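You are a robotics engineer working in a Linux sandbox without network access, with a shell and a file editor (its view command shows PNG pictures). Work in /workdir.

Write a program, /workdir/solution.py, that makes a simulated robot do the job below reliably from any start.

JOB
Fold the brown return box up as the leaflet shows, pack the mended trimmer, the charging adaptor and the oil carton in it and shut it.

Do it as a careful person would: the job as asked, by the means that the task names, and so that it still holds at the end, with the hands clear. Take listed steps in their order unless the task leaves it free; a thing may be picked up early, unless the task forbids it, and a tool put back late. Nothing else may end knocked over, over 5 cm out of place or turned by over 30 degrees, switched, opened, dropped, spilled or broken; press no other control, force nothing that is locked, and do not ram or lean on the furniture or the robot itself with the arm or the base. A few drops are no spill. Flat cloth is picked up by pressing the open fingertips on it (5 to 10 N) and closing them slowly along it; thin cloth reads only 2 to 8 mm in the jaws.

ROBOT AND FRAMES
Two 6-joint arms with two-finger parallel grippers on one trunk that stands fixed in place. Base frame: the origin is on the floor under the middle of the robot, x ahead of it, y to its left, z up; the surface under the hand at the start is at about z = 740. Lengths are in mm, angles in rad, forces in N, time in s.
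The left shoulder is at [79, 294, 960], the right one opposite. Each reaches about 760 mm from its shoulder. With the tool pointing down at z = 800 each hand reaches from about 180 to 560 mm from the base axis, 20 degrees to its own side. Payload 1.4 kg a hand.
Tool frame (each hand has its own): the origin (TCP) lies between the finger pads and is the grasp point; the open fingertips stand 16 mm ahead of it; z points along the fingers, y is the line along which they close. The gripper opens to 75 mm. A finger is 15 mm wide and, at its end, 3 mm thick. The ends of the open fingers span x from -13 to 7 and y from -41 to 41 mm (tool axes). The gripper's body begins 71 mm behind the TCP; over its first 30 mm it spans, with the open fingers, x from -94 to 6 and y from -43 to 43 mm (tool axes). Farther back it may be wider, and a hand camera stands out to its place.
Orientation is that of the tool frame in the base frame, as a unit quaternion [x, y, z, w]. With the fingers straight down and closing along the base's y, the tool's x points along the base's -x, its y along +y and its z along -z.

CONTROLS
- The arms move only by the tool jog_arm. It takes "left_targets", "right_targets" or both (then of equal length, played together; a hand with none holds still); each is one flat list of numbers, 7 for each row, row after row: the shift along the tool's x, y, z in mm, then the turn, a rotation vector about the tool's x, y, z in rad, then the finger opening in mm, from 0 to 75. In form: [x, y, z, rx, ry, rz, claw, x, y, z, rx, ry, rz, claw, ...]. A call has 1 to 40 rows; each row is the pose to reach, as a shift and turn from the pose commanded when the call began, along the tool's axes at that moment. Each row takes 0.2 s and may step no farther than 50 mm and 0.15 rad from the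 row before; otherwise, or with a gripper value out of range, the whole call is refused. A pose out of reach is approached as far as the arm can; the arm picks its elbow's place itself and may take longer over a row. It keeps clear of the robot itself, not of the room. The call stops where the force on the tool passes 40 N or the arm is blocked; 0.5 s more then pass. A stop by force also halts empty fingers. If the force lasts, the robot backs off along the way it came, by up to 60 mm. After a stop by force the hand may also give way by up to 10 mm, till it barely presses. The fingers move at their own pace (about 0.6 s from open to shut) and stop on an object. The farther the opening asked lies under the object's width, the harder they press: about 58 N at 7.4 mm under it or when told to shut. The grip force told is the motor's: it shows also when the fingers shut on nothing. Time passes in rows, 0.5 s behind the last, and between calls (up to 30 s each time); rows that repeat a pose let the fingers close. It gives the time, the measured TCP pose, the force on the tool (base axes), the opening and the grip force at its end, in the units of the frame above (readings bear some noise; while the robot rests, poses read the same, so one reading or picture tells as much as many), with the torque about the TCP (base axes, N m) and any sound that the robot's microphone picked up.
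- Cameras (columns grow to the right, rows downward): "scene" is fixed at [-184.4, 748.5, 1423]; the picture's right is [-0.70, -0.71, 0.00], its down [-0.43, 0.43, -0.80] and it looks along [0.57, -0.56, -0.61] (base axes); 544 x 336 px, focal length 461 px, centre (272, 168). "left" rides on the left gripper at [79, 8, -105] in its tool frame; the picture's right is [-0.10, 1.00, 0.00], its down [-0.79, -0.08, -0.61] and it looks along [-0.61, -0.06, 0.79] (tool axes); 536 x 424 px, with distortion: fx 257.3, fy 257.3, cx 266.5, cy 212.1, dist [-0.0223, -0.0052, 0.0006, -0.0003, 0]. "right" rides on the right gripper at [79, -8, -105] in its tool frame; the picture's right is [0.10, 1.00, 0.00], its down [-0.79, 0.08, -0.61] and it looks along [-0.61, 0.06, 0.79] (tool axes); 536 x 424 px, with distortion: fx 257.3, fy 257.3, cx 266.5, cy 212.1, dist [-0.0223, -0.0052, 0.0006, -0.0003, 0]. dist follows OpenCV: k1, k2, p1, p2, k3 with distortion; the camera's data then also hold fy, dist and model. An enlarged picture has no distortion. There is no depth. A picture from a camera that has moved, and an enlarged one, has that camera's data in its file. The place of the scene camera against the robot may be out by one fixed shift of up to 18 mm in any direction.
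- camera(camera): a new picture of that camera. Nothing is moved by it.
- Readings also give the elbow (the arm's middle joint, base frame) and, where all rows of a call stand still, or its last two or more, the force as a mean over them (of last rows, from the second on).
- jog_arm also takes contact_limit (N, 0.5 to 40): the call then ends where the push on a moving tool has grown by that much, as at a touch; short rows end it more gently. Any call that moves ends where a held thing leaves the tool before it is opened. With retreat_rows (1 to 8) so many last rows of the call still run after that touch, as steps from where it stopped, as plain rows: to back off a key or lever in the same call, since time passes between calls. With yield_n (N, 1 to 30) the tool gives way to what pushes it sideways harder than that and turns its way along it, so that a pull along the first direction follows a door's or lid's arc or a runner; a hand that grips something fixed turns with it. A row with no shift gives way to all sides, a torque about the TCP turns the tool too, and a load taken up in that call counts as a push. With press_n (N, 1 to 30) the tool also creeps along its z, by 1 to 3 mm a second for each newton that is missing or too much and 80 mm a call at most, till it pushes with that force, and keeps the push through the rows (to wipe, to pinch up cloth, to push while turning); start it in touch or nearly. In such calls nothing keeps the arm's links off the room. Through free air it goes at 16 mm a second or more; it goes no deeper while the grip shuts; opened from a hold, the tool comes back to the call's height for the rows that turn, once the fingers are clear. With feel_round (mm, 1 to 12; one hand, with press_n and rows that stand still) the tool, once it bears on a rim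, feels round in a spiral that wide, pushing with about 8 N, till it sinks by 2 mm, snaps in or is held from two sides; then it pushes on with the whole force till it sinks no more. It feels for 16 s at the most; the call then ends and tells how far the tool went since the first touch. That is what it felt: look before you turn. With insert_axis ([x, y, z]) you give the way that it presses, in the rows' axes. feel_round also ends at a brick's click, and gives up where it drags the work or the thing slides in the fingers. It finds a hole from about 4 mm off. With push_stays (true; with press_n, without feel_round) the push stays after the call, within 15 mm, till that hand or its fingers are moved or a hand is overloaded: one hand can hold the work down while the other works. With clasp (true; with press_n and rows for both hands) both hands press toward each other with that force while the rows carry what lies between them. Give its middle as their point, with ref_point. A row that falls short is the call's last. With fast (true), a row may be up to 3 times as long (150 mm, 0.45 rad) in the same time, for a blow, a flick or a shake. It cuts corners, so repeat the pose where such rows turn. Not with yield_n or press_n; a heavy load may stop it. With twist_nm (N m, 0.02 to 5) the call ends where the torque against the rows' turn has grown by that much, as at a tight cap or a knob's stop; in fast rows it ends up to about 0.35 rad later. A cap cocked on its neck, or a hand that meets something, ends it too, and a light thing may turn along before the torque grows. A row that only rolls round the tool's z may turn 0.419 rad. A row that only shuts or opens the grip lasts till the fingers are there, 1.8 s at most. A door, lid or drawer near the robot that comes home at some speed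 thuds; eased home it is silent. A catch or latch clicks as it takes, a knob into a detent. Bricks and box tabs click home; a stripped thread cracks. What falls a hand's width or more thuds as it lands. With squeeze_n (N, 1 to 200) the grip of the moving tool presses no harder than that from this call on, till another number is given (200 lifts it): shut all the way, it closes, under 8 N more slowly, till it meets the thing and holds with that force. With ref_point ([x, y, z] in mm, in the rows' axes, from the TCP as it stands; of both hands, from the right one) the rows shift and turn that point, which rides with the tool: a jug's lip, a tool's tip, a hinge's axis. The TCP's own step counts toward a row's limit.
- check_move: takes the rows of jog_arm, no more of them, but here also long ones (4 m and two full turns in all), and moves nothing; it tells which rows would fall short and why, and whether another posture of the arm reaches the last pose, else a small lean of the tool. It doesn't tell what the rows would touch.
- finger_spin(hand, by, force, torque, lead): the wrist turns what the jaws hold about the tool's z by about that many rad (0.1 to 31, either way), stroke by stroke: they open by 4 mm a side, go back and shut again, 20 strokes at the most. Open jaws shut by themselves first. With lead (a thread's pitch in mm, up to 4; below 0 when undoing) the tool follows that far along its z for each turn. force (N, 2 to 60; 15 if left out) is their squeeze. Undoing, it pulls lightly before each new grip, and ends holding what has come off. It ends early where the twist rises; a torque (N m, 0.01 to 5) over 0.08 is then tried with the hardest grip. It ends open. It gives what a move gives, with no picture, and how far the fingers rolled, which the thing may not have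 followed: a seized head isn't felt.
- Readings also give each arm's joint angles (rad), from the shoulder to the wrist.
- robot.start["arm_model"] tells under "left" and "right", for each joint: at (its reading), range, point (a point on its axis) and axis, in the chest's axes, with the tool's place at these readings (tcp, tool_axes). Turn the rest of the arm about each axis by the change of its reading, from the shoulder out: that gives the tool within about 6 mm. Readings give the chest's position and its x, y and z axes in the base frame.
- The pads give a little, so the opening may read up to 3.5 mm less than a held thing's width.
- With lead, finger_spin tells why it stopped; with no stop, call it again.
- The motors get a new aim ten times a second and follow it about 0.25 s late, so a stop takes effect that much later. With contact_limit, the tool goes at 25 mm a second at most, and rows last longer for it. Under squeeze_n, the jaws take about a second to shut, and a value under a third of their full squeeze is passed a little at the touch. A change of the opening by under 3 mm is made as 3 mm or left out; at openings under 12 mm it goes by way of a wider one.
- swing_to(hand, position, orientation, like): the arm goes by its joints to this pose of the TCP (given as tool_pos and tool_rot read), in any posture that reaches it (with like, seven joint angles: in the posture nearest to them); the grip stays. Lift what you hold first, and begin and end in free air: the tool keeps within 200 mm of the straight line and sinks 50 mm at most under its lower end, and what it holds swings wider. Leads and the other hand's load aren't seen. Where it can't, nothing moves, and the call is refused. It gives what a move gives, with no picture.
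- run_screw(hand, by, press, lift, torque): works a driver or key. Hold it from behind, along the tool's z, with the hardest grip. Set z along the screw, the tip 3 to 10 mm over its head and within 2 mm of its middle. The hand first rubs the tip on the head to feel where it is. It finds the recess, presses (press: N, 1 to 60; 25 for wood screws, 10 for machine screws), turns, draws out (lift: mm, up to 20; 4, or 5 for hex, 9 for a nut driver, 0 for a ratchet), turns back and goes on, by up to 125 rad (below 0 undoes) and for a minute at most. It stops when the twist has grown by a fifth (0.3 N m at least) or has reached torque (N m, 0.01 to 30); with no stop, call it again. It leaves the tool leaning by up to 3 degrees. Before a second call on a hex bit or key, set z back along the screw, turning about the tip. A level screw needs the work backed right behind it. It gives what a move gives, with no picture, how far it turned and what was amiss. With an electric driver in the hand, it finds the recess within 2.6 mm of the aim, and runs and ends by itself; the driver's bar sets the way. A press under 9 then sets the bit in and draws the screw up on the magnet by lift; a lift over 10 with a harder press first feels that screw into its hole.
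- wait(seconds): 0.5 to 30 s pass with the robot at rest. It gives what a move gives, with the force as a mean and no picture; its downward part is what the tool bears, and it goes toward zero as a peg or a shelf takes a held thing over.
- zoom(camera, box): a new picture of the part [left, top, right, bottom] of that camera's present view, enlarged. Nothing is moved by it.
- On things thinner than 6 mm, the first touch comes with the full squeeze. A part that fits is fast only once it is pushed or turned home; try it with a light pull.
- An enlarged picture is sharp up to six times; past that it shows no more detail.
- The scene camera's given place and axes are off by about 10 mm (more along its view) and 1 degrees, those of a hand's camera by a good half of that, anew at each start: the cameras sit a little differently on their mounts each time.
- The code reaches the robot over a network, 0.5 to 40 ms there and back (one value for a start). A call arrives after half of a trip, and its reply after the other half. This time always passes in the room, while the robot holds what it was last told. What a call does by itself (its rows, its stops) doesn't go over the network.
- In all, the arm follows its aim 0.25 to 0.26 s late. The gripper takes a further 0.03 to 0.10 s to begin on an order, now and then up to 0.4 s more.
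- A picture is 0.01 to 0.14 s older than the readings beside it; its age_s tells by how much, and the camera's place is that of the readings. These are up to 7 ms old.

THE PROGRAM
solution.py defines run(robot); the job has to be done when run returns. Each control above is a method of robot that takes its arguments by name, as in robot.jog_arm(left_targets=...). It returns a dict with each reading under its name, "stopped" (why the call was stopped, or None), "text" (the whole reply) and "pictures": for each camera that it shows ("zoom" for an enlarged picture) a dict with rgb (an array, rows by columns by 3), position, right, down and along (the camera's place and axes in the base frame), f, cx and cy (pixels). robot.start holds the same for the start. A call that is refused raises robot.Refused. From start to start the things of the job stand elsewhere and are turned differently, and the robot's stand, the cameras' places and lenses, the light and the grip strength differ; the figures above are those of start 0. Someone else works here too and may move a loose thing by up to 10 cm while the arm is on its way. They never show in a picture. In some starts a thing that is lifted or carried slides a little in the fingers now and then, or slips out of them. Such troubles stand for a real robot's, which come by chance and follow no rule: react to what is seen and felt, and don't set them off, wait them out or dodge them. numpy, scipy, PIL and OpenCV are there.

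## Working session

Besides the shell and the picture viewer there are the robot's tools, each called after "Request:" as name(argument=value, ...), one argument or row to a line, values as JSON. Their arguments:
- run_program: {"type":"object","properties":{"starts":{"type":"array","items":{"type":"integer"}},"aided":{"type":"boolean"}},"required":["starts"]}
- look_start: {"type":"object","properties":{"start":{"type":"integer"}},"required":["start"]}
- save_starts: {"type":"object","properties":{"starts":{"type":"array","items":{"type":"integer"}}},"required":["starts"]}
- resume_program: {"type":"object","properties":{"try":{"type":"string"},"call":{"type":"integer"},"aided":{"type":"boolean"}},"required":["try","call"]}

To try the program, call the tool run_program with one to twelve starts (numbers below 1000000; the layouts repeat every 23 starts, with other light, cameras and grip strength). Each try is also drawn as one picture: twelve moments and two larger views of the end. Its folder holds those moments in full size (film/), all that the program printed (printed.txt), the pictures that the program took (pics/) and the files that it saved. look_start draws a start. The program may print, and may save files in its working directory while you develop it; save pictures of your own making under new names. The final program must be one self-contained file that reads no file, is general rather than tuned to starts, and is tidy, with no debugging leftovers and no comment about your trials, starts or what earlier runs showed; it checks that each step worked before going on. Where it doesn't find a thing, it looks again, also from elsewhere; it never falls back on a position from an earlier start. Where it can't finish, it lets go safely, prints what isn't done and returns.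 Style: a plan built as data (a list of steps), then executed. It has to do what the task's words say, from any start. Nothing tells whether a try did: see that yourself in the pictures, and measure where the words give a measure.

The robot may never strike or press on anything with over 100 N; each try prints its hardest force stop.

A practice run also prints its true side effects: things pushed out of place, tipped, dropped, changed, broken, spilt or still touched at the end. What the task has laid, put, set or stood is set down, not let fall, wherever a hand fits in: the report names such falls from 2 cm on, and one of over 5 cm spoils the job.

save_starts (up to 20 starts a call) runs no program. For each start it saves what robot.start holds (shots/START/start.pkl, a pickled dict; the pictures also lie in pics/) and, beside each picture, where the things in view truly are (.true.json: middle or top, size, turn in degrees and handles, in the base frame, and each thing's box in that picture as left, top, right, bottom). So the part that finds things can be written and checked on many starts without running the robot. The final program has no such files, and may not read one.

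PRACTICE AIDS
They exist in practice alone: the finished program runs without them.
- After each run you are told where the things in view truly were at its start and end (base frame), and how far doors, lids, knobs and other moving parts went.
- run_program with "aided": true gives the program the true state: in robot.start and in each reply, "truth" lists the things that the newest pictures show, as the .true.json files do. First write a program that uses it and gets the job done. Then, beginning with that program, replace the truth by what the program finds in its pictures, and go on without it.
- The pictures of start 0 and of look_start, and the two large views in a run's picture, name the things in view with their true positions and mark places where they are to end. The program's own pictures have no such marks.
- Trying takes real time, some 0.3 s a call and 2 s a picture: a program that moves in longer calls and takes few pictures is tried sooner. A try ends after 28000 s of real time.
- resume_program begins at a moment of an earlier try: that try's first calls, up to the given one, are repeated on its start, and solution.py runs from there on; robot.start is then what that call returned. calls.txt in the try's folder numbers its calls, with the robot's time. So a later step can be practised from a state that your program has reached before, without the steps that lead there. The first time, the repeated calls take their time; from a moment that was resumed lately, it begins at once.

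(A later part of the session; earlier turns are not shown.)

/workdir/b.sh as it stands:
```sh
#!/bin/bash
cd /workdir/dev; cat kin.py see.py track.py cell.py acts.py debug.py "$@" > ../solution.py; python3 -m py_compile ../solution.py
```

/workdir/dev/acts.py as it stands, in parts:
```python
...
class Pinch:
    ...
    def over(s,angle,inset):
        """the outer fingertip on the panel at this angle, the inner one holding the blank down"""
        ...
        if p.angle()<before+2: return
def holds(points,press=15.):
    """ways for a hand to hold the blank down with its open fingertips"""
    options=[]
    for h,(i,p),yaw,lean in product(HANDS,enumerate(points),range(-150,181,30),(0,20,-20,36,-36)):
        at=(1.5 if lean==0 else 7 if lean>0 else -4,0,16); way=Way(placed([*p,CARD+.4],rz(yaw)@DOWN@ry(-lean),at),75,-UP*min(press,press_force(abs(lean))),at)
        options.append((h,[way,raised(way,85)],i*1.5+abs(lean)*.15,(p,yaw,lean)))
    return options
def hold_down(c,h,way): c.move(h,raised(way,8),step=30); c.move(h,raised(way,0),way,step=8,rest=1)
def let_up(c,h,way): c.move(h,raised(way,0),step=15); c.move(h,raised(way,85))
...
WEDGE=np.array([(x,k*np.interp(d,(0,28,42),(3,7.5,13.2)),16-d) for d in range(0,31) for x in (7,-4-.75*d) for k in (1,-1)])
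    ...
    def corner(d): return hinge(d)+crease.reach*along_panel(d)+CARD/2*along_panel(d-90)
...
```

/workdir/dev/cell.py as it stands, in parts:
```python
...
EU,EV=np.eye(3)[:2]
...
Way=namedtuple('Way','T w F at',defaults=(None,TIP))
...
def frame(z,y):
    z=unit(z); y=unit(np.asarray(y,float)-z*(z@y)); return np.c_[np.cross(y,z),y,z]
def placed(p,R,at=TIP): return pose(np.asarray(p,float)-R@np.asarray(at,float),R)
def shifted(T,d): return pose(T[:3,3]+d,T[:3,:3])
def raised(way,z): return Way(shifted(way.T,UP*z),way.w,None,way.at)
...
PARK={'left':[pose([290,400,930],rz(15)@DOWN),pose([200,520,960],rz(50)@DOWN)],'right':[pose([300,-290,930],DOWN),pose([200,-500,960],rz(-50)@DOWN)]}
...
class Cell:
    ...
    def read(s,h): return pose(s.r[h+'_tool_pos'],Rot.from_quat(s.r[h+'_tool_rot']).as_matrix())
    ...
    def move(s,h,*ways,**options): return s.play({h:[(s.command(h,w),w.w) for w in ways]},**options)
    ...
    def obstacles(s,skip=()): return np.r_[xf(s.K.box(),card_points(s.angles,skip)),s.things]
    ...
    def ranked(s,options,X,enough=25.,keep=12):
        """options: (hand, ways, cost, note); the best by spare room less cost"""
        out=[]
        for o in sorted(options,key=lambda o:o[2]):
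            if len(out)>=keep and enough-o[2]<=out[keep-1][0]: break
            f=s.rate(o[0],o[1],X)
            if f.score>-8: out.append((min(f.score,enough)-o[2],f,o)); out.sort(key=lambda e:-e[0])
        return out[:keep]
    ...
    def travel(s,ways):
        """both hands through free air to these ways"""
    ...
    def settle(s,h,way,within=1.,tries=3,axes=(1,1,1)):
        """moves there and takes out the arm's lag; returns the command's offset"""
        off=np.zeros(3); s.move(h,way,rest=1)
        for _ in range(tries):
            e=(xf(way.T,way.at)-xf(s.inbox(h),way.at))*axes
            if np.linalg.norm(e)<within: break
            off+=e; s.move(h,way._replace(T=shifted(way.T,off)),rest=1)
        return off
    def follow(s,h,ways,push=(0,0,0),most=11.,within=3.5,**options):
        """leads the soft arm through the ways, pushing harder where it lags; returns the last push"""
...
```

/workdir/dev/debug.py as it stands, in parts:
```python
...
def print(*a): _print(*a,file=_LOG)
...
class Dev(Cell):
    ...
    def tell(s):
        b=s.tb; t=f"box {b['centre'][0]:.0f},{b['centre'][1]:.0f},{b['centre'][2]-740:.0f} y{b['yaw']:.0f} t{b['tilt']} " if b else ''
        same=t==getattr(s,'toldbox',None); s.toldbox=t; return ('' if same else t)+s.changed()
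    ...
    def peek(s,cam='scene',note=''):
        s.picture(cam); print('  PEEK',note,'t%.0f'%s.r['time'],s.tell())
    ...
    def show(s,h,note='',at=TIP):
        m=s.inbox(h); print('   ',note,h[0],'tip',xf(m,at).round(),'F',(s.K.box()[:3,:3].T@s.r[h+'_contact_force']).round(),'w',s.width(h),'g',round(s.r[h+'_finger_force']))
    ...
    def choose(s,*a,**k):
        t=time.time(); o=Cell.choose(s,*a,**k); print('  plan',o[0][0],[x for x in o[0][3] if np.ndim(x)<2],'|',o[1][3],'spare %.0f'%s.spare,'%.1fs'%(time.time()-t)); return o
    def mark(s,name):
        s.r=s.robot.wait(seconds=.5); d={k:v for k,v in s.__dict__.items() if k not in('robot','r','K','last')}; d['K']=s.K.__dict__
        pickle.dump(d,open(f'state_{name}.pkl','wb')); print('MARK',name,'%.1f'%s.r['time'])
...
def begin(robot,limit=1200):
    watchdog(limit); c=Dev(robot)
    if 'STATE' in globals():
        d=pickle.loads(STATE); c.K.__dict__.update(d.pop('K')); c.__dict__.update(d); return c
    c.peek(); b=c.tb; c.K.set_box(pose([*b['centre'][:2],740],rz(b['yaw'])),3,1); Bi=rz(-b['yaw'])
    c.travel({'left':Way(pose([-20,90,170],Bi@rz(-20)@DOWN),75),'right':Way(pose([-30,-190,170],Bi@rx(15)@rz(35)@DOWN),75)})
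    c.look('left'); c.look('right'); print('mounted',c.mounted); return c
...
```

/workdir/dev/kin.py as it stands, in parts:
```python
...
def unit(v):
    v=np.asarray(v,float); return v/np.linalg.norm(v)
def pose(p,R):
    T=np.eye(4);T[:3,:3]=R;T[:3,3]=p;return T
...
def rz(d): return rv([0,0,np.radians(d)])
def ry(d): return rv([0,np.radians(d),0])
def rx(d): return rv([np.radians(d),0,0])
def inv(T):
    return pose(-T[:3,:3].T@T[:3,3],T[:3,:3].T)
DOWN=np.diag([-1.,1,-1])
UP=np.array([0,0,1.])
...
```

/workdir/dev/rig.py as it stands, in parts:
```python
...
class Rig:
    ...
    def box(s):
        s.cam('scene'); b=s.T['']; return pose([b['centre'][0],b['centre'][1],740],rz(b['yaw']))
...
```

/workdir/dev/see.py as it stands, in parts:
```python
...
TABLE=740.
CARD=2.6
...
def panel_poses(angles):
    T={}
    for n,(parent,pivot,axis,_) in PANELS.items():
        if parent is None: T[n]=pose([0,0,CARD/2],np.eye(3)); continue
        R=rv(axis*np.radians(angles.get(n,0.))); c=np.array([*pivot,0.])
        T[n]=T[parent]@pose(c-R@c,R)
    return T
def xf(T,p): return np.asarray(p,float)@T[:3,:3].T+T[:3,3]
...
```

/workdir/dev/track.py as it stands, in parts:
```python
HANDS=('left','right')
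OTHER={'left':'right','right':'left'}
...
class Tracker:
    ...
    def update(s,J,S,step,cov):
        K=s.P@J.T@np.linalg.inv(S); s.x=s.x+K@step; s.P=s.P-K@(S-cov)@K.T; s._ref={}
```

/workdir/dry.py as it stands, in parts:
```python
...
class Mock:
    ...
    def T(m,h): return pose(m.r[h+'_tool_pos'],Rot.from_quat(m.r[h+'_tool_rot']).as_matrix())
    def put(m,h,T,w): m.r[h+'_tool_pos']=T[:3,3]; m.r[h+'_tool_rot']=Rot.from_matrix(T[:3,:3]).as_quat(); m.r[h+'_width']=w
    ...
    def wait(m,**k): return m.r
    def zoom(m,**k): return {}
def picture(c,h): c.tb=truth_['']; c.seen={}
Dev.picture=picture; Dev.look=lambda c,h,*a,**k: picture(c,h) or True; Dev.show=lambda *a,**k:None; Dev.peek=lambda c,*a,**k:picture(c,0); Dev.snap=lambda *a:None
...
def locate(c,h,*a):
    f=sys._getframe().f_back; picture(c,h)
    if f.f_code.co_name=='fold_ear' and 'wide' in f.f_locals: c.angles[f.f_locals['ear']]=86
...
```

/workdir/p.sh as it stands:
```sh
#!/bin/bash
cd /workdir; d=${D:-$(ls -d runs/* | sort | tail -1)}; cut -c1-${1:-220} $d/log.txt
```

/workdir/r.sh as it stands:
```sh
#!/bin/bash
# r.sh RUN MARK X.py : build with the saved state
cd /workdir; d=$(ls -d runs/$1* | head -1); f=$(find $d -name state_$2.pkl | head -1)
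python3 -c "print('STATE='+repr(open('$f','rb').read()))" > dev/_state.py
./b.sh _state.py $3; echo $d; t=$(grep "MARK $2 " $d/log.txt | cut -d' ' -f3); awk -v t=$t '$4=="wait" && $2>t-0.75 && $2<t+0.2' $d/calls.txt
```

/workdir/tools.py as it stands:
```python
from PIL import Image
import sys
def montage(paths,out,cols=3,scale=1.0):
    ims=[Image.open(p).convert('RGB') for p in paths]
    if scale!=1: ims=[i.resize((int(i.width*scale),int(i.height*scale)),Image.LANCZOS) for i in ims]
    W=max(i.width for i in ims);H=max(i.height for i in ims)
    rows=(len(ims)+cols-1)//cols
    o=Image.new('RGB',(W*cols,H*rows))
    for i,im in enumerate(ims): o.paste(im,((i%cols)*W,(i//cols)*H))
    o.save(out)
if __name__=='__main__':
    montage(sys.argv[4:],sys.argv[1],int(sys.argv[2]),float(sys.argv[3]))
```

```bash
cd /workdir; cat > dev/e27.py <<'E'
SIZE={'mended trimmer':(127,33,24),'charging adaptor':(68,38,25),'oil carton':(72,28,24)}
SLOT={'mended trimmer':(-2,0),'charging adaptor':(-60,0),'oil carton':(54,0)}
def grasp(flip,tilt,roll=0.,along=0.): return pose([along,0,9+16*np.cos(np.radians(tilt))-4],rz(flip)@rx(roll)@DOWN@ry(tilt))
def pack(c,name):
    c.peek(); t=c.T[name]; I=inv(c.K.box())@pose([*t['centre'][:2],TABLE],rz(t['yaw'])); wide=SIZE[name][1]; options=[]
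    for h,flip,tilt,turn in product(HANDS,(0,180),range(-36,37,6),(90,-90)):
        G=grasp(flip,tilt); pick=Way(I@G,wide+28); put=Way(pose([*SLOT[name],CARD],rz(turn))@G,wide+10)
        options.append((h,[pick,put,raised(pick,85),raised(put,85)],abs(tilt)*.4,(flip,tilt,turn)))
    (h,(pick,put,over,above),_,_),(o,(park,),_,_)=c.choose(options)
    c.travel({h:over,o:park}); c.picture(h); off=c.settle(h,raised(pick,35)); pick=pick._replace(T=shifted(pick.T,off)); c.move(h,pick,step=12,rest=1); c.show(h,'pick')
    c.move(h,pick._replace(w=0),rest=6,squeeze_n=20); c.show(h,'grip'); c.move(h,over._replace(w=0),step=20); c.travel({h:above._replace(w=0)}); c.show(h,'carried'); c.locate(h)
    off=c.settle(h,raised(put,60)._replace(w=0)); put=put._replace(T=shifted(put.T,off)); c.move(h,raised(put,-2)._replace(w=0),step=10,rest=2); c.show(h,'down')
    c.move(h,raised(put,-1),rest=3); c.move(h,raised(put,85),step=20); c.picture(h); print('  PUT',name,xf(inv(pose([*c.tb['centre'][:2],740],rz(c.tb['yaw']))),c.T[name]['centre']) if name in c.T else None,c.tell())
def lid_pose(total,back=None):
    back=min(total*.62,90) if back is None else back
    return panel_poses({'back':back,'lid':total-back})['lid']
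def wing_way(grip,total,w=0.):
    su,side,v,first,last=grip; a=np.radians(min(first+total,last))
    return Way(pose(xf(lid_pose(total),[su*95.5,v,23]),frame(EV*np.sin(a)-UP*np.cos(a),side*EU)),w)
def lift_lid(c):
    options=[]
    for h,su,side,v,last in product(HANDS,(1,-1),(1,-1),(235,220),(48,40,32)):
        grip=(su,side,v,0,last); options.append((h,[wing_way(grip,0,40),wing_way(grip,last),wing_way(grip,last+45),raised(wing_way(grip,0,40),60)],(48-last)*.7+(235-v)*.1,grip))
    (h,ways,_,grip),(o,(park,),_,_)=c.choose(options,skip=('near wing','far wing','flap'))
    c.travel({h:ways[-1],o:park}); c.locate(h); first=wing_way(grip,0,40); off=c.settle(h,raised(first,45)); c.move(h,first._replace(T=shifted(first.T,off)),step=12,rest=1)
    c.move(h,Way(shifted(first.T,off),0),rest=6,squeeze_n=12); c.show(h,'grip')
    top=grip[-1]+45
    for total in np.linspace(0,top,7)[1:]:
        c.move(h,*[wing_way(grip,total-d) for d in (10,5,0)],step=15,rest=1); c.show(h,'%.0f'%total,(0,0,0)); print(wing_way(grip,total).T[:3,3]); c.peek()
    c.r=c.robot.wait(seconds=4); c.peek(h)
    last=wing_way(grip,top,40); c.move(h,last,rest=3); c.peek(); c.move(h,Way(last.T@pose([0,0,-60],np.eye(3)),40),step=15); c.peek(); c.peek(h)
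def run(robot):
    c=begin(robot); c.tracing=False
    for n in ('oil carton','mended trimmer','charging adaptor'): pack(c,n)
    c.mark('packed'); lift_lid(c); c.mark('lifted')
E
python3 - <<'E'
import re
s=open('/workdir/dry.py').read()
s=s.replace("def picture(c,h): c.tb=truth_['']; c.seen={}","def picture(c,h): c.tb=truth_['']; c.seen={}; c.T=truth_")
open('/workdir/dry.py','w').write(s)
E
./r.sh 052 flap e27.py; timeout 300 python3 dry.py 13 406 144 -4
```

```text
runs/052_start13
843 1242.7 s wait
  plan right [180, -36, -90] | None spare 4 0.2s
  PUT oil carton [ 207.2 -340.4   12. ] box 406,144,1 y-4 t0 
  plan right [180, -36, -90] | None spare 23 0.3s
  PUT mended trimmer [ -10.5 -322.5   12. ] 
  plan right [0, -18, 90] | None spare 3 0.2s
  PUT charging adaptor [  98.6 -435.2   12. ] 
MARK packed 0.0
  plan left [-1, 1, 235, 0, 48] | None spare 17 0.3s
[-95.5 224.6  58. ]
[-95.5 206.4  87.9]
[-95.5 181.7 112.3]
[-95.5 152.  129.7]
[-95.5 119.4 139.2]
[-95.5  85.9 140.4]
MARK lifted 0.0
dry ok 42
```

Request:
resume_program(
  try="052_start13",
  call=843,
  aided=true,
)

```text
start 13: the program ran to its end; ended at 1356 s after 84 calls; force stops 0; side effects: none; picture: runs/053_start13/film.png
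truly, at the start (base frame, mm): brown return box middle [415.0, 76.0, 741.0], turned -4.0 degrees; mended trimmer middle [373.0, -177.0, 752.0], turned -173.0 degrees; brown return box inside top [415.0, 77.0, 743.0], turned -4.0 degrees; charging adaptor middle [474.0, -297.0, 752.0], turned 2.0 degrees; oil carton middle [589.0, -210.0, 752.0], turned 174.0 degrees; brown return box left side middle [288.0, 85.0, 741.0], turned to 0.0 degrees (shut 90.0, open 0.0); brown return box left back ear middle [296.0, 196.0, 741.0], turned to 0.0 degrees (shut 90.0, open 0.0); brown return box left front ear middle [280.0, -28.0, 741.0], turned to -0.0 degrees (shut 90.0, open 0.0); brown return box back wall middle [423.0, 188.0, 741.0], turned to -0.0 degrees (shut 90.0, open 0.0); brown return box front wall middle [407.0, -36.0, 741.0], turned to -0.0 degrees (shut 90.0, open 0.0); brown return box wall top middle [405.0, -65.0, 741.0], turned to -0.0 degrees (shut 90.0, open 0.0); brown return box inner wall middle [403.0, -93.0, 741.0], turned to -0.0 degrees (shut 90.0, open 0.0); brown return box right side middle [542.0, 67.0, 741.0], turned to 0.0 degrees (shut 90.0, open 0.0); brown return box left lid wing middle [314.0, 306.0, 741.0], turned to 0.0 degrees (shut 90.0, open 0.0); brown return box lid middle [430.0, 294.0, 741.0], turned to 0.0 degrees (shut 90.0, open 0.0); brown return box right back ear middle [549.0, 178.0, 741.0], turned to 0.0 degrees (shut 90.0, open 0.0)
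truly, at the end (base frame, mm): brown return box middle [421.0, 58.0, 741.0], turned 0.0 degrees; mended trimmer middle [421.0, 55.0, 755.0], turned -90.0 degrees; brown return box inside top [421.0, 59.0, 743.0], turned 0.0 degrees; charging adaptor middle [359.0, 53.0, 755.0], turned 89.0 degrees; oil carton middle [477.0, 56.0, 755.0], turned -90.0 degrees; brown return box left back ear middle [347.0, 144.0, 768.0], turned to 83.8 degrees (shut 90.0, open 0.0); brown return box left lid wing middle [323.0, 277.0, 771.0], turned to 86.2 degrees (shut 90.0, open 0.0); brown return box left side middle [319.0, 57.0, 767.0], turned to 88.6 degrees (shut 90.0, open 0.0); brown return box back wall middle [421.0, 170.0, 741.0], turned to -0.0 degrees (shut 90.0, open 0.0); brown return box lid middle [421.0, 276.0, 751.0], turned to 6.8 degrees (shut 90.0, open 0.0); brown return box lid flap middle [421.0, 351.0, 781.0], turned to 99.7 degrees (shut 90.0, open 0.0); brown return box right back ear middle [495.0, 144.0, 768.0], turned to 83.0 degrees (shut 90.0, open 0.0); brown return box right lid wing middle [515.0, 277.0, 771.0], turned to 97.2 degrees (shut 90.0, open 0.0); brown return box wall top middle [421.0, -26.0, 793.0], turned to 77.1 degrees (shut 90.0, open 0.0); brown return box inner wall middle [421.0, -22.0, 769.0], turned to 101.9 degrees (shut 90.0, open 0.0); brown return box front wall middle [421.0, -29.0, 767.0], turned to 89.6 degrees (shut 90.0, open 0.0)
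truly, parts that move: brown return box left side turns from 90 (shut) to 0 (open) degrees: 0 at the start, 0 to 88.8 on the way, 88.6 at the end; brown return box left back ear turns from 90 (shut) to 0 (open) degrees: 0 at the start, 0 to 84.4 on the way, 83.8 at the end; brown return box left front ear turns from 90 (shut) to 0 (open) degrees: -0 at the start, -0 to 89.6 on the way, 89.6 at the end; brown return box back wall turns from 90 (shut) to 0 (open) degrees: -0 at the start, -0.5 to 15 on the way, -0 at the end; brown return box front wall turns from 90 (shut) to 0 (open) degrees: -0 at the start, -0 to 89.6 on the way, 89.6 at the end; brown return box wall top turns from 90 (shut) to 0 (open) degrees: -0 at the start, -0 to 78.2 on the way, 77.1 at the end; brown return box inner wall turns from 90 (shut) to 0 (open) degrees: -0 at the start, -0 to 101.9 on the way, 101.9 at the end; brown return box right side turns from 90 (shut) to 0 (open) degrees: 0 at the start, 0 to 88.8 on the way, 88.6 at the end
```

```bash
cd /workdir; ./p.sh 170; ls runs/053_start13/pics | grep png | tail -30 | tr '\n' ' '
```

```text
  PEEK  t1243 
  plan right [180, -36, -90] | None spare 4 0.2s
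    pick r tip [ 218. -339.    5.] F [0. 1. 1.] w 55.7 g 0
    grip r tip [ 217. -339.    4.] F [ 5.  2. -0.] w 27.6 g 16
    carried r tip [53.  8. 91.] F [ 5.  6. -1.] w 27.6 g 16
    down r tip [56. 11. 12.] F [1. 0. 1.] w 27.6 g 16
  PUT oil carton [55.1 -0.2 15. ] box 406,144,1 y-4 t0 
  PEEK  t1270 
  plan right [180, -36, -90] | None spare 23 0.3s
    pick r tip [  -6. -319.    4.] F [-0.  0.  1.] w 60.6 g 0
    grip r tip [  -7. -319.    4.] F [-0. -0.  1.] w 32.8 g 17
    carried r tip [-1.  2. 87.] F [-1. -2. -1.] w 32.8 g 16
    down r tip [-2. 12. 10.] F [ 0. -0. -1.] w 32.8 g 16
  PUT mended trimmer [-0.9 -2.1 15. ] 
  PEEK  t1294 
  plan right [0, -18, 90] | None spare 3 0.2s
    pick r tip [ 102. -433.    6.] F [0. 0. 0.] w 65.8 g 0
    grip r tip [ 101. -432.    5.] F [ 4. -1.  0.] w 37.6 g 16
    carried r tip [-59.   6.  92.] F [ 3.  5. -0.] w 37.6 g 16
    down r tip [-61.   4.  10.] F [-1. -2.  0.] w 37.6 g 16
  PUT charging adaptor [-61.8  -4.3  15. ] box 405,144,1 y-4 t0 
MARK packed 1325.2
  plan left [-1, 1, 235, 0, 48] | None spare 17 0.2s
  look l BAD 60 144 est [402.6 142.2  -4. ] | 
  look l BAD 60 144 est [402.6 142.2  -4. ] | 
  look l BAD 58 140 est [402.6 142.2  -4. ] | 
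  LOST: truth used
  look l BAD 63 144 est [405. 144.  -4.] | 
    grip l tip [-95. 236.   9.] F [-2. -1. -0.] w 2.6 g 13
    16 l tip [-93. 225.  53.] F [ 1. -0.  0.] w 2.6 g 14
[-95.5 224.6  58. ]
  PEEK  t1341 box 407,142,1 y-5 t0 nw=90 lid=9 back=5
    31 l tip [-94. 208.  83.] F [-1.  1. -0.] w 2.6 g 14
[-95.5 206.4  87.9]
  PEEK  t1342 box 407,142,2 y-5 t0 lid=15 back=14
    46 l tip [-94. 185. 108.] F [-2.  1.  0.] w 2.8 g 14
[-95.5 181.7 112.3]
  PEEK  t1344 box 407,142,4 y-4 t2 lid=28
    62 l tip [-94. 157. 127.] F [-1.  2.  0.] w 2.6 g 14
[-95.5 152.  129.7]
  PEEK  t1345 box 413,121,11 y-3 t7 
    78 l tip [-91. 122. 136.] F [-1.  2.  0.] w 2.6 g 13
[-95.5 119.4 139.2]
  PEEK  t1346 box 418,91,15 y-1 t9 nw=87 lid=25 back=12
    93 l tip [-90.  86. 136.] F [-0.  2.  0.] w 2.6 g 14
[-95.5  85.9 140.4]
  PEEK  t1348 box 421,56,15 y0 t9 
  PEEK  t1352 
  PEEK  t1354 box 421,58,1 y0 t0 lid=7 back=-0
  PEEK  t1355 
  PEEK  t1355 
MARK lifted 1356.3
909_scene.png 911_right.png 919_right.png 927_right.png 928_scene.png 930_right.png 937_right.png 943_right.png 944_scene.png 946_right.png 953_right.png 961_right.png 964_left.png 965_left.png 966_left.png 967_left.png 974_scene.png 976_scene.png 978_scene.png 980_scene.png 982_scene.png 984_scene.png 986_left.png 988_scene.png 990_scene.png 991_left.png 
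```

View /workdir/runs/053_start13/film.png

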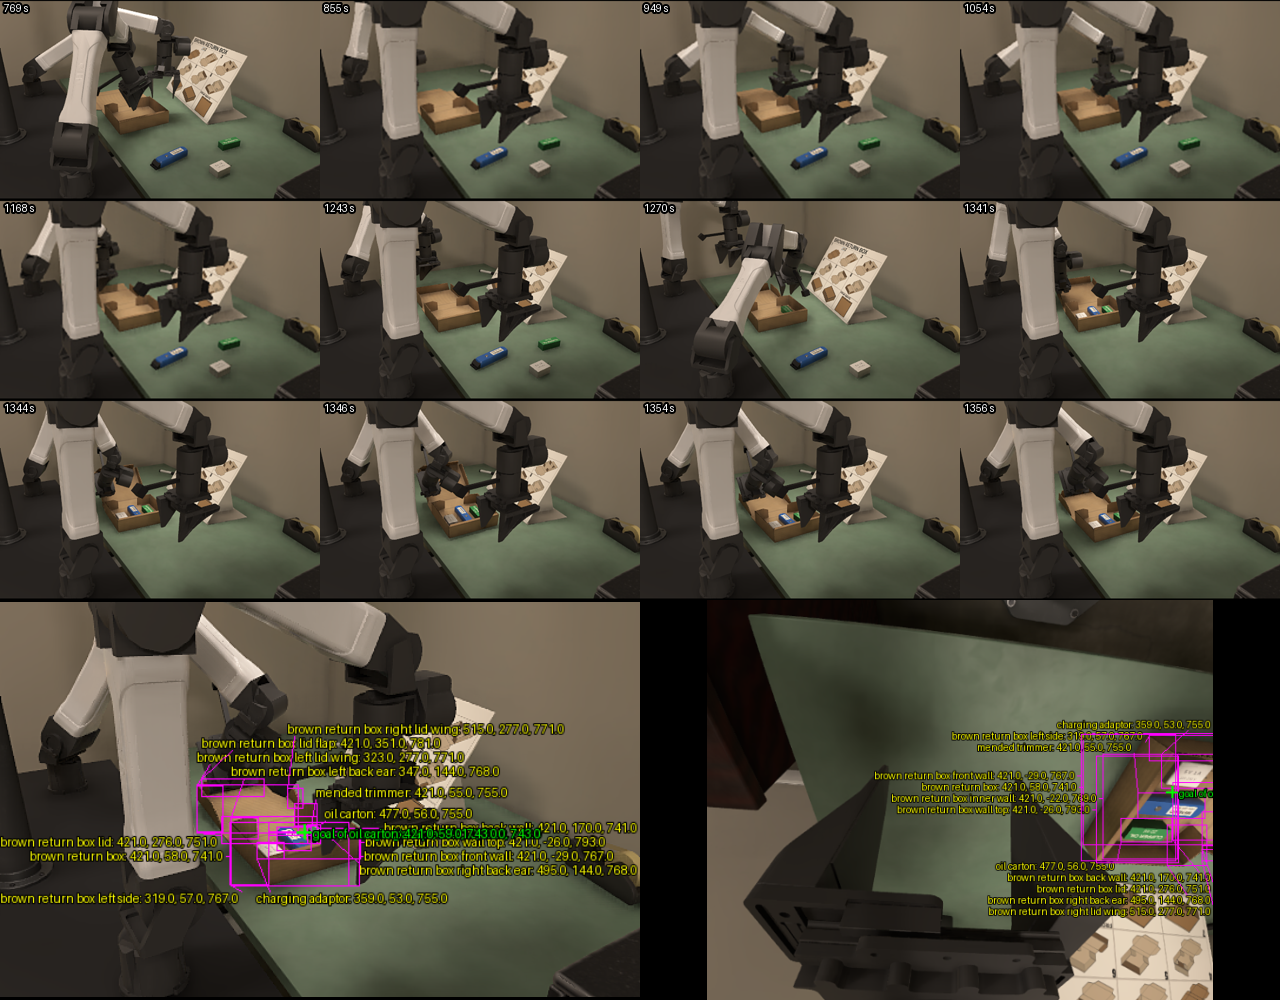

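```bash
cd /workdir; python3 - <<'E'
s=open('dev/acts.py').read()
s=s.replace('''def holds(points,press=15.):''','''def holds(points,press=15.,w=75.,height=CARD+.4):''').replace('''placed([*p,CARD+.4],rz(yaw)@DOWN@ry(-lean),at),75,''','''placed([*p,height],rz(yaw)@DOWN@ry(-lean),at),w,''')
open('dev/acts.py','w').write(s)
s=open('dev/e27.py').read()
s=s[:s.index('def wing_way')]+'''def wing_way(grip,total,w=0.):
    su,side,v,first,last=grip; a=np.radians(min(first+total,last)); L=lid_pose(total); across=unit(EU+su*.14*L[:3,2])
    R=frame(EV*np.sin(a)-UP*np.cos(a)+su*.14*EU*np.cos(np.radians(total)-a),side*across)
    return Way(pose(xf(L,[su*93.5,v,23]),R),w)
def push_way(grip,back,rel,press=None,off=0.):
    u,yaw,first,last=grip; total=back+rel; L=lid_pose(total,back); lean=np.interp(total,(60,130),(first,last))
    R=rx(-lean)@rz(yaw)@DOWN; n=L[:3,2]; at=WEDGE[(WEDGE[:4]@R.T@n).argmax()]
    return Way(placed(xf(L,[u,272,-CARD/2-off]),R,at),0.,None if press is None else n*press,at)
PUSH=[(35,20),(50,25),(65,30),(78,35),(86,40),(90,48),(90,58),(90,68),(90,78),(90,86),(90,90)]
def lift_lid(c):
    options=[]
    for h,su,side,v,last in product(HANDS,(1,-1),(1,-1),(235,220),(48,40,32)):
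        grip=(su,side,v,0,last); options.append((h,[wing_way(grip,0,40),wing_way(grip,last),wing_way(grip,last+45),raised(wing_way(grip,0,40),60)],(48-last)*.7+(235-v)*.1,grip))
    (h,ways,_,grip),(o,(hold,above),_,_)=c.choose(options,holds([(-62,-4),(-62,-16)],15,14,CARD+25),skip=('near wing','far wing','flap'))
    c.travel({h:ways[-1],o:above}); hold_down(c,o,hold); c.locate(h); first=wing_way(grip,0,40); off=c.settle(h,raised(first,45)); c.move(h,first._replace(T=shifted(first.T,off)),step=12,rest=1)
    c.move(h,Way(shifted(first.T,off),0),rest=6,squeeze_n=14); c.show(h,'grip')
    top=grip[-1]+45; push=np.zeros(3)
    for total in np.linspace(0,top,7)[1:]:
        c.move(h,*[wing_way(grip,total-d)._replace(F=lid_pose(total)[:3,2]*np.interp(total,(0,15,90),(0,1,2.2))) for d in (10,5,0)],step=15,rest=1); c.show(h,'%.0f'%total,(0,0,0)); print(wing_way(grip,total).T[:3,3]); c.peek()
    c.r=c.robot.wait(seconds=4); c.peek(h)
    last=wing_way(grip,top,40); c.move(h,last,rest=3); c.peek(); c.move(h,Way(last.T@pose([0,0,-60],np.eye(3)),40),step=15); c.peek(); c.peek(h); c.holder=o,tuple(hold)
def push_lid(c):
    o,hold=c.holder; hold=Way(*hold); h=OTHER[o]; options=[]; b,r=c.angles['back'],c.angles['lid']
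    for u,yaw,first,last in product((0,30,-30,60),(0,180,90,-90,45,-45),(45,38,30),(15,5)):
        grip=(u,yaw,first,last); options.append((h,[push_way(grip,b,r,off=15),push_way(grip,86,40),push_way(grip,90,90)],(45-first)*.5+abs(u)*.05+(yaw%180!=0)*2,grip))
    _,f,(_,ways,_,grip)=c.ranked(options,c.obstacles(('lid','flap','near wing','far wing')))[0]; print(grip,f.score)
    c.travel({h:raised(push_way(grip,b,r,off=45),50)}); c.move(h,push_way(grip,b,r,off=20),rest=2,squeeze_n=50); c.peek(); push=np.zeros(3)
    for back,rel in PUSH:
        if back+rel<b+r: continue
        if back+rel>122 and hold: let_up(c,o,hold); c.move(o,Way(inv(c.K.box())@PARK[o][0],75)); hold=None; c.peek(o)
        push=c.follow(h,[push_way(grip,back,rel)],push,most=8,within=6,step=12); c.show(h,'%d+%d push %s'%(back,rel,push)); c.peek(); 
    for f in (8,16): c.move(h,push_way(grip,90,90,f),rest=6); c.show(h,'press'); c.peek(); c.peek(o)
    c.move(h,push_way(grip,90,90,off=5),step=5); c.peek(); c.move(h,raised(push_way(grip,90,90),120),step=15); c.peek(); c.r=c.robot.wait(seconds=10); c.peek(); c.peek(h)
def run(robot):
    c=begin(robot); c.tracing=False
    lift_lid(c); 
    if 'DRY' in globals(): c.angles.update(back=28,lid=20)
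    c.mark('lifted'); push_lid(c)
'''
open('dev/e28.py','w').write(s)
E
./r.sh 053 packed e28.py; timeout 300 python3 dry.py 13 406 144 -4
```

```text
runs/053_start13
897 1325.2 s wait
  plan left [1, -1, 235, 0, 40] | ((-62, -4), 90, 36) spare 20 0.9s
[ 93.5 225.8  55.2]
[ 93.5 210.   83.1]
[ 93.5 188.6 106.7]
[ 93.5 162.6 124.6]
[ 93.5 133.6 136.2]
[ 93.5 103.1 140.8]
MARK lifted 0.0
(0, 90, 30, 15) 21.434380914065752
!!! let_up def let_up(c,h,way): c.move(h,raised(way,0),step=15); c.move(h,raised( | gap,body,margin [ 5. 99. 64.]
dry ok 34
```

```bash
cd /workdir; sed -i 's/if back+rel>122 and hold: let_up(c,o,hold);/if back+rel>130 and hold: c.move(o,raised(hold,0),step=15); c.move(o,Way(hold.T@pose([0,0,-90],np.eye(3)),14));/' dev/e28.py; ./r.sh 053 packed e28.py; timeout 300 python3 dry.py 13 406 144 -4 | tail -4
```

```text
runs/053_start13
897 1325.2 s wait
MARK lifted 0.0
(0, 90, 30, 15) 21.434380914065752
!!! push_lid if back+rel>130 and hold: c.move(o,raised(hold,0),step=15); c.move(o,W | gap,body,margin [-2. 83. 70.]
dry ok 34
```

Request:
resume_program(
  try="053_start13",
  call=897,
  aided=true,
)

```text
start 13: the program ran to its end; ended at 1410 s after 72 calls; force stops 0; side effects: none; picture: runs/054_start13/film.png
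truly, at the start (base frame, mm): brown return box middle [415.0, 76.0, 741.0], turned -4.0 degrees; mended trimmer middle [373.0, -177.0, 752.0], turned -173.0 degrees; brown return box inside top [415.0, 77.0, 743.0], turned -4.0 degrees; charging adaptor middle [474.0, -297.0, 752.0], turned 2.0 degrees; oil carton middle [589.0, -210.0, 752.0], turned 174.0 degrees; brown return box left side middle [288.0, 85.0, 741.0], turned to 0.0 degrees (shut 90.0, open 0.0); brown return box left back ear middle [296.0, 196.0, 741.0], turned to 0.0 degrees (shut 90.0, open 0.0); brown return box left front ear middle [280.0, -28.0, 741.0], turned to -0.0 degrees (shut 90.0, open 0.0); brown return box back wall middle [423.0, 188.0, 741.0], turned to -0.0 degrees (shut 90.0, open 0.0); brown return box front wall middle [407.0, -36.0, 741.0], turned to -0.0 degrees (shut 90.0, open 0.0); brown return box wall top middle [405.0, -65.0, 741.0], turned to -0.0 degrees (shut 90.0, open 0.0); brown return box inner wall middle [403.0, -93.0, 741.0], turned to -0.0 degrees (shut 90.0, open 0.0); brown return box right side middle [542.0, 67.0, 741.0], turned to 0.0 degrees (shut 90.0, open 0.0); brown return box left lid wing middle [314.0, 306.0, 741.0], turned to 0.0 degrees (shut 90.0, open 0.0); brown return box lid middle [430.0, 294.0, 741.0], turned to 0.0 degrees (shut 90.0, open 0.0); brown return box right back ear middle [549.0, 178.0, 741.0], turned to 0.0 degrees (shut 90.0, open 0.0)
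truly, at the end (base frame, mm): brown return box middle [406.0, 139.0, 741.0], turned -6.0 degrees; mended trimmer middle [405.0, 136.0, 755.0], turned -97.0 degrees; brown return box inside top [406.0, 141.0, 743.0], turned -6.0 degrees; charging adaptor middle [342.0, 142.0, 755.0], turned 83.0 degrees; oil carton middle [462.0, 132.0, 755.0], turned -96.0 degrees; brown return box wall top middle [397.0, 56.0, 793.0], turned to 77.0 degrees (shut 90.0, open 0.0); brown return box inner wall middle [397.0, 60.0, 769.0], turned to 102.0 degrees (shut 90.0, open 0.0); brown return box front wall middle [396.0, 53.0, 767.0], turned to 89.6 degrees (shut 90.0, open 0.0); brown return box left front ear middle [324.0, 64.0, 768.0], turned to 89.6 degrees (shut 90.0, open 0.0); brown return box left side middle [305.0, 150.0, 767.0], turned to 88.6 degrees (shut 90.0, open 0.0); brown return box right side middle [508.0, 127.0, 767.0], turned to 88.6 degrees (shut 90.0, open 0.0); brown return box left back ear middle [342.0, 232.0, 768.0], turned to 84.8 degrees (shut 90.0, open 0.0); brown return box right back ear middle [489.0, 216.0, 768.0], turned to 84.1 degrees (shut 90.0, open 0.0); brown return box back wall middle [418.0, 250.0, 746.0], turned to 10.4 degrees (shut 90.0, open 0.0); brown return box left lid wing middle [336.0, 366.0, 783.0], turned to 97.5 degrees (shut 90.0, open 0.0); brown return box lid middle [430.0, 355.0, 763.0], turned to -1.5 degrees (shut 90.0, open 0.0)
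truly, parts that move: brown return box left side turns from 90 (shut) to 0 (open) degrees: 0 at the start, 0 to 88.6 on the way, 88.6 at the end; brown return box left back ear turns from 90 (shut) to 0 (open) degrees: 0 at the start, 0 to 87.2 on the way, 84.8 at the end; brown return box left front ear turns from 90 (shut) to 0 (open) degrees: -0 at the start, -0 to 89.6 on the way, 89.6 at the end; brown return box back wall turns from 90 (shut) to 0 (open) degrees: -0 at the start, -0 to 62.3 on the way, 10.4 at the end; brown return box front wall turns from 90 (shut) to 0 (open) degrees: -0 at the start, -0 to 89.6 on the way, 89.6 at the end; brown return box wall top turns from 90 (shut) to 0 (open) degrees: -0 at the start, -0 to 77.2 on the way, 77 at the end; brown return box inner wall turns from 90 (shut) to 0 (open) degrees: -0 at the start, -0 to 102 on the way, 102 at the end; brown return box right side turns from 90 (shut) to 0 (open) degrees: 0 at the start, 0 to 88.6 on the way, 88.6 at the end
```

```bash
cd /workdir; ./p.sh 170 | grep -v '^\[' | grep -v BAD; cd runs/054_start13/pics; python3 ../../../tools.py ../../../tmp/m.png 4 0.7 $(ls *scene.png | sort -n | tail -24 | awk 'NR%2==0')
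```

```text
  plan left [1, -1, 235, 0, 40] | ((-62, -4), 90, 36) spare 20 0.8s
    grip l tip [ 97. 232.  12.] F [0. 0. 0.] w 2.6 g 16
    14 l tip [ 95. 226.  55.] F [ 0.  1. -2.] w 2.6 g 17
  PEEK  t1343 box 404,143,1 y-4 t0 lid=6 back=7
    28 l tip [ 95. 210.  81.] F [ 2.  0. -1.] w 2.6 g 17
  PEEK  t1344 lid=12 back=14
    42 l tip [ 95. 189. 106.] F [-1.  2. -2.] w 2.6 g 17
  PEEK  t1345 back=26
    57 l tip [ 97. 168. 124.] F [-2.  1. -2.] w 2.6 g 14
  PEEK  t1347 box 405,142,1 y-5 t0 lid=6 back=41
    71 l tip [ 98. 140. 139.] F [-3.  3. -1.] w 2.6 g 14
  PEEK  t1349 fbe=86 back=52
    85 l tip [101. 118. 147.] F [-1.  4. -2.] w 2.6 g 14
  PEEK  t1350 box 406,139,1 y-6 t0 nbe=87 lid=1 back=62
  PEEK  t1355 
  PEEK  t1356 nbe=85 fbe=84 back=18 lid=-1
  PEEK  t1358 
  PEEK  t1358 
MARK lifted 1358.7
(-30, 0, 38, 15) 20.231919780363597
  PEEK  t1366 flap=81 lid=-3 back=6
    35+20 push [-0.7 -0.2  0.2] l tip [-24. 208. 139.] F [-4. -3. -0.] w 0.0 g 42
  PEEK  t1370 back=10
    50+25 push [-0.6 -0.1  0.2] l tip [-25. 157. 168.] F [1. 2. 0.] w 0.0 g 42
  PEEK  t1372 
    65+30 push [-0.5 -0.1  0.5] l tip [-27. 101. 179.] F [1. 1. 0.] w 0.0 g 42
  PEEK  t1374 
    78+35 push [-0.5 -0.1  0.5] l tip [-24.  49. 175.] F [1. 0. 0.] w 0.0 g 42
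  PEEK  t1376 
    86+40 push [-0.5 -0.3  0.4] l tip [-24.  17. 161.] F [ 1. -1.  1.] w 0.0 g 42
  PEEK  t1378 
  STOP t1379 None ['right hand out of reach, approached as far as the arm can: row 5 (row 5: the arm would meet the other arm; short by 12.0 mm and 0.035 rad)']
  PEEK  t1383 
    90+48 push [-0.5 -0.3  0.4] l tip [-24.  -9. 143.] F [ 0. -0.  0.] w 0.0 g 42
  PEEK  t1384 
    90+58 push [-0.8 -0.7 -0.1] l tip [-22. -22. 125.] F [0. 1. 1.] w 0.0 g 41
  PEEK  t1386 
    90+68 push [-0.9 -0.7  0.1] l tip [-23. -34. 102.] F [1. 0. 0.] w 0.0 g 42
  PEEK  t1387 
    90+78 push [-0.9 -0.7  0.1] l tip [-24. -48.  82.] F [-0.  1.  1.] w 0.0 g 41
  PEEK  t1388 
    90+86 push [-1.  -0.7  0.1] l tip [-22. -51.  64.] F [ 0.  0. -0.] w 0.0 g 42
  PEEK  t1390 
    90+90 push [-1.  -0.7  0.6] l tip [-25. -50.  52.] F [-3.  1.  0.] w 0.0 g 42
  PEEK  t1391 
    press l tip [-25. -36.  34.] F [0. 0. 1.] w 0.0 g 42
  PEEK  t1392 
  PEEK  t1392 
    press l tip [-32. -22.  18.] F [-1. -0.  0.] w 0.0 g 42
  PEEK  t1394 
  PEEK  t1394 
  PEEK  t1397 
  PEEK  t1400 
  PEEK  t1410 
  PEEK  t1410 
```

View /workdir/tmp/m.png

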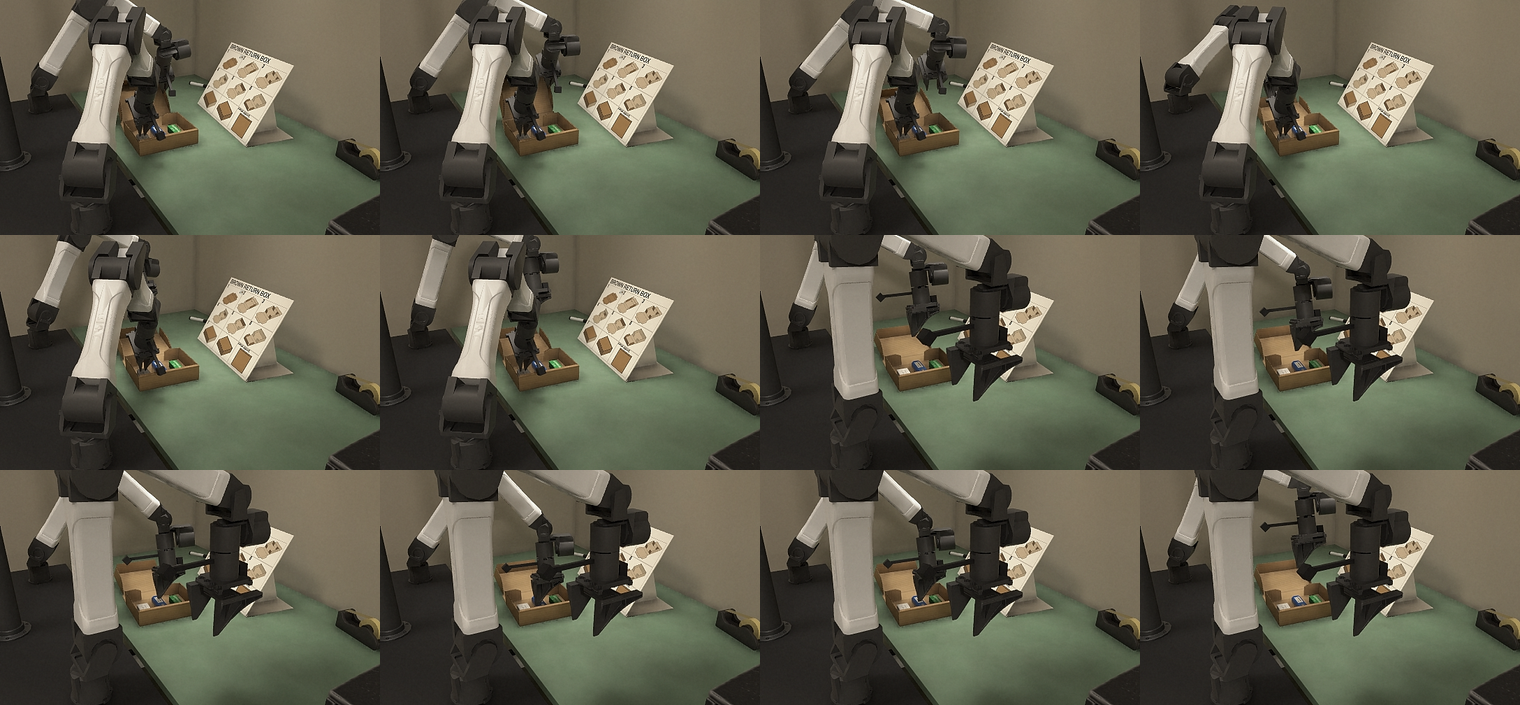

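```bash
cd /workdir; python3 - <<'E'
s=open('dev/e28.py').read()
s=s[:s.index('def push_way')]+'''def push_way(grip,back,rel,press=None,off=0.,depth=35.):
    u,yaw,first,last=grip; total=back+rel; L=lid_pose(total,back); lean=np.interp(total,(70,130),(first,last))
    R=rx(-lean)@rz(yaw)@DOWN; corner=xf(L,[u,301,-CARD/2]); depth=min(depth,corner[2]-6); W=WEDGE[WEDGE[:,2]>=16-depth]
    a=max(total,90-lean+9*(yaw%180==0)); n=rx(a)@UP; at=WEDGE[(WEDGE[:4]@R.T@n).argmax()]
    return Way(placed(corner-rx(a)@EV*depth-n*off,R,at),0.,None if press is None else n*press,at)
PUSH=[(12,0),(22,6),(35,14),(50,22),(65,26),(78,30),(86,36),(90,46),(90,56),(90,66),(90,76),(90,84),(90,90)]
def lift_lid(c):
    options=[]
    for h,su,side,v,last in product(HANDS,(1,-1),(1,-1),(235,220),(48,40,32)):
        grip=(su,side,v,0,last); options.append((h,[wing_way(grip,0,40),wing_way(grip,last),wing_way(grip,last+20),raised(wing_way(grip,0,40),60)],(48-last)*.7+(235-v)*.1,grip))
    (h,ways,_,grip),(o,(hold,above),_,_)=c.choose(options,holds([(-62,-4),(-62,-16)],15,14,CARD+25),skip=('near wing','far wing','flap'))
    c.travel({h:ways[-1],o:above}); hold_down(c,o,hold); c.locate(h); first=wing_way(grip,0,40); off=c.settle(h,raised(first,45)); c.move(h,first._replace(T=shifted(first.T,off)),step=12,rest=1)
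    c.move(h,Way(shifted(first.T,off),0),rest=6,squeeze_n=14); c.show(h,'grip')
    top=grip[-1]+20
    c.move(h,*[wing_way(grip,t)._replace(F=lid_pose(t)[:3,2]*np.interp(t,(0,15,90),(0,1,2.2))) for t in np.arange(5,top+1,5)],step=15,rest=10); c.peek()
    c.move(h,*[wing_way(grip,t) for t in np.arange(top,21,-5)],step=15,rest=1); c.peek()
    last=wing_way(grip,22,40); c.move(h,last,rest=3); c.peek(); c.move(h,Way(last.T@pose([0,0,-60],np.eye(3)),40),step=15); c.peek(); c.peek(h); c.holder=o,tuple(hold)
def push_lid(c):
    o,hold=c.holder; hold=Way(*hold); h=OTHER[o]; options=[]; b,r=c.angles['back'],c.angles['lid']
    for u,yaw,first,last in product((0,30,-30,60),(0,180,90,-90),(48,42,36,30),(15,5)):
        grip=(u,yaw,first,last); options.append((h,[push_way(grip,b,r,off=15),push_way(grip,86,40),push_way(grip,90,90)],(48-first+9*(yaw%180==0))*.5+abs(u)*.05,grip))
    _,f,(_,ways,_,grip)=c.ranked(options,c.obstacles(('lid','flap','near wing','far wing')))[0]; print(grip,f.score)
    start=push_way(grip,b,r); start=Way(shifted(start.T,EV*22),0); c.travel({h:Way(start.T@pose([0,0,-70],np.eye(3)),0)}); c.move(h,start,rest=2,squeeze_n=50); c.peek(); push=np.zeros(3)
    for back,rel in PUSH:
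        if back+rel<b+r+3: continue
        if back+rel>112 and hold: c.move(o,raised(hold,0),step=15); c.move(o,Way(hold.T@pose([0,0,-70],np.eye(3)),14)); c.move(o,Way(inv(c.K.box())@PARK[o][0],75)); hold=None; c.peek(o)
        push=c.follow(h,[push_way(grip,back,rel)],push,most=8,within=6,step=12); c.peek(note='%d+%d push %s'%(back,rel,push)); 
    for f in (8,16): c.move(h,push_way(grip,90,90,f),rest=6); c.show(h,'press'); c.peek(); c.peek(o)
    c.mark('shut')
    c.move(h,push_way(grip,90,90,off=5),step=5); c.peek(); c.move(h,raised(push_way(grip,90,90),120),step=15); c.peek(); c.r=c.robot.wait(seconds=10); c.peek(); c.peek(h)
def run(robot):
    c=begin(robot); c.tracing=False
    lift_lid(c); 
    if 'DRY' in globals(): c.angles.update(back=10,lid=4)
    c.mark('lifted'); push_lid(c)
'''
open('dev/e28.py','w').write(s)
E
./r.sh 053 packed e28.py; timeout 300 python3 dry.py 13 406 144 -4
```

```text
runs/053_start13
897 1325.2 s wait
  plan left [1, -1, 235, 0, 48] | ((-62, -4), 90, 36) spare 20 0.5s
MARK lifted 0.0
(0, 90, 30, 15) 25.112849158964444
MARK shut 0.0
dry ok 31
```

Request:
resume_program(
  try="053_start13",
  call=897,
  aided=true,
)

```text
start 13: the program ran to its end; ended at 1413 s after 74 calls; force stops 0; side effects: return box lid is still touched; picture: runs/055_start13/film.png
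truly, at the start (base frame, mm): brown return box middle [415.0, 76.0, 741.0], turned -4.0 degrees; mended trimmer middle [373.0, -177.0, 752.0], turned -173.0 degrees; brown return box inside top [415.0, 77.0, 743.0], turned -4.0 degrees; charging adaptor middle [474.0, -297.0, 752.0], turned 2.0 degrees; oil carton middle [589.0, -210.0, 752.0], turned 174.0 degrees; brown return box left side middle [288.0, 85.0, 741.0], turned to 0.0 degrees (shut 90.0, open 0.0); brown return box left back ear middle [296.0, 196.0, 741.0], turned to 0.0 degrees (shut 90.0, open 0.0); brown return box left front ear middle [280.0, -28.0, 741.0], turned to -0.0 degrees (shut 90.0, open 0.0); brown return box back wall middle [423.0, 188.0, 741.0], turned to -0.0 degrees (shut 90.0, open 0.0); brown return box front wall middle [407.0, -36.0, 741.0], turned to -0.0 degrees (shut 90.0, open 0.0); brown return box wall top middle [405.0, -65.0, 741.0], turned to -0.0 degrees (shut 90.0, open 0.0); brown return box inner wall middle [403.0, -93.0, 741.0], turned to -0.0 degrees (shut 90.0, open 0.0); brown return box right side middle [542.0, 67.0, 741.0], turned to 0.0 degrees (shut 90.0, open 0.0); brown return box left lid wing middle [314.0, 306.0, 741.0], turned to 0.0 degrees (shut 90.0, open 0.0); brown return box lid middle [430.0, 294.0, 741.0], turned to 0.0 degrees (shut 90.0, open 0.0); brown return box right back ear middle [549.0, 178.0, 741.0], turned to 0.0 degrees (shut 90.0, open 0.0)
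truly, at the end (base frame, mm): brown return box middle [372.0, -33.0, 741.0], turned -14.0 degrees; mended trimmer middle [371.0, -35.0, 755.0], turned -104.0 degrees; brown return box inside top [372.0, -31.0, 743.0], turned -14.0 degrees; charging adaptor middle [309.0, -20.0, 755.0], turned 75.0 degrees; oil carton middle [426.0, -46.0, 755.0], turned -104.0 degrees; brown return box lid flap middle [399.0, 76.0, 932.0], turned to 100.3 degrees (shut 90.0, open 0.0); brown return box lid middle [404.0, 94.0, 854.0], turned to 51.2 degrees (shut 90.0, open 0.0); brown return box right lid wing middle [491.0, 52.0, 858.0], turned to 97.1 degrees (shut 90.0, open 0.0); brown return box left lid wing middle [304.0, 99.0, 858.0], turned to 87.2 degrees (shut 90.0, open 0.0); brown return box back wall middle [398.0, 71.0, 757.0], turned to 36.7 degrees (shut 90.0, open 0.0); brown return box right back ear middle [464.0, 33.0, 768.0], turned to 84.1 degrees (shut 90.0, open 0.0); brown return box left back ear middle [321.0, 69.0, 768.0], turned to 84.7 degrees (shut 90.0, open 0.0); brown return box wall top middle [351.0, -114.0, 793.0], turned to 76.9 degrees (shut 90.0, open 0.0); brown return box right side middle [471.0, -58.0, 767.0], turned to 88.6 degrees (shut 90.0, open 0.0); brown return box left side middle [273.0, -8.0, 767.0], turned to 88.6 degrees (shut 90.0, open 0.0); brown return box front wall middle [351.0, -117.0, 767.0], turned to 89.6 degrees (shut 90.0, open 0.0)
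truly, parts that move: brown return box left side turns from 90 (shut) to 0 (open) degrees: 0 at the start, 0 to 88.6 on the way, 88.6 at the end; brown return box left back ear turns from 90 (shut) to 0 (open) degrees: 0 at the start, 0 to 90 on the way, 84.7 at the end; brown return box left front ear turns from 90 (shut) to 0 (open) degrees: -0 at the start, -0 to -0 on the way, -0 at the end; brown return box back wall turns from 90 (shut) to 0 (open) degrees: -0 at the start, -0 to 90.5 on the way, 36.7 at the end; brown return box front wall turns from 90 (shut) to 0 (open) degrees: -0 at the start, -0 to 89.6 on the way, 89.6 at the end; brown return box wall top turns from 90 (shut) to 0 (open) degrees: -0 at the start, -0 to 77.2 on the way, 76.9 at the end; brown return box inner wall turns from 90 (shut) to 0 (open) degrees: -0 at the start, -0 to 102.1 on the way, 102.1 at the end; brown return box right side turns from 90 (shut) to 0 (open) degrees: 0 at the start, 0 to 88.6 on the way, 88.6 at the end
```

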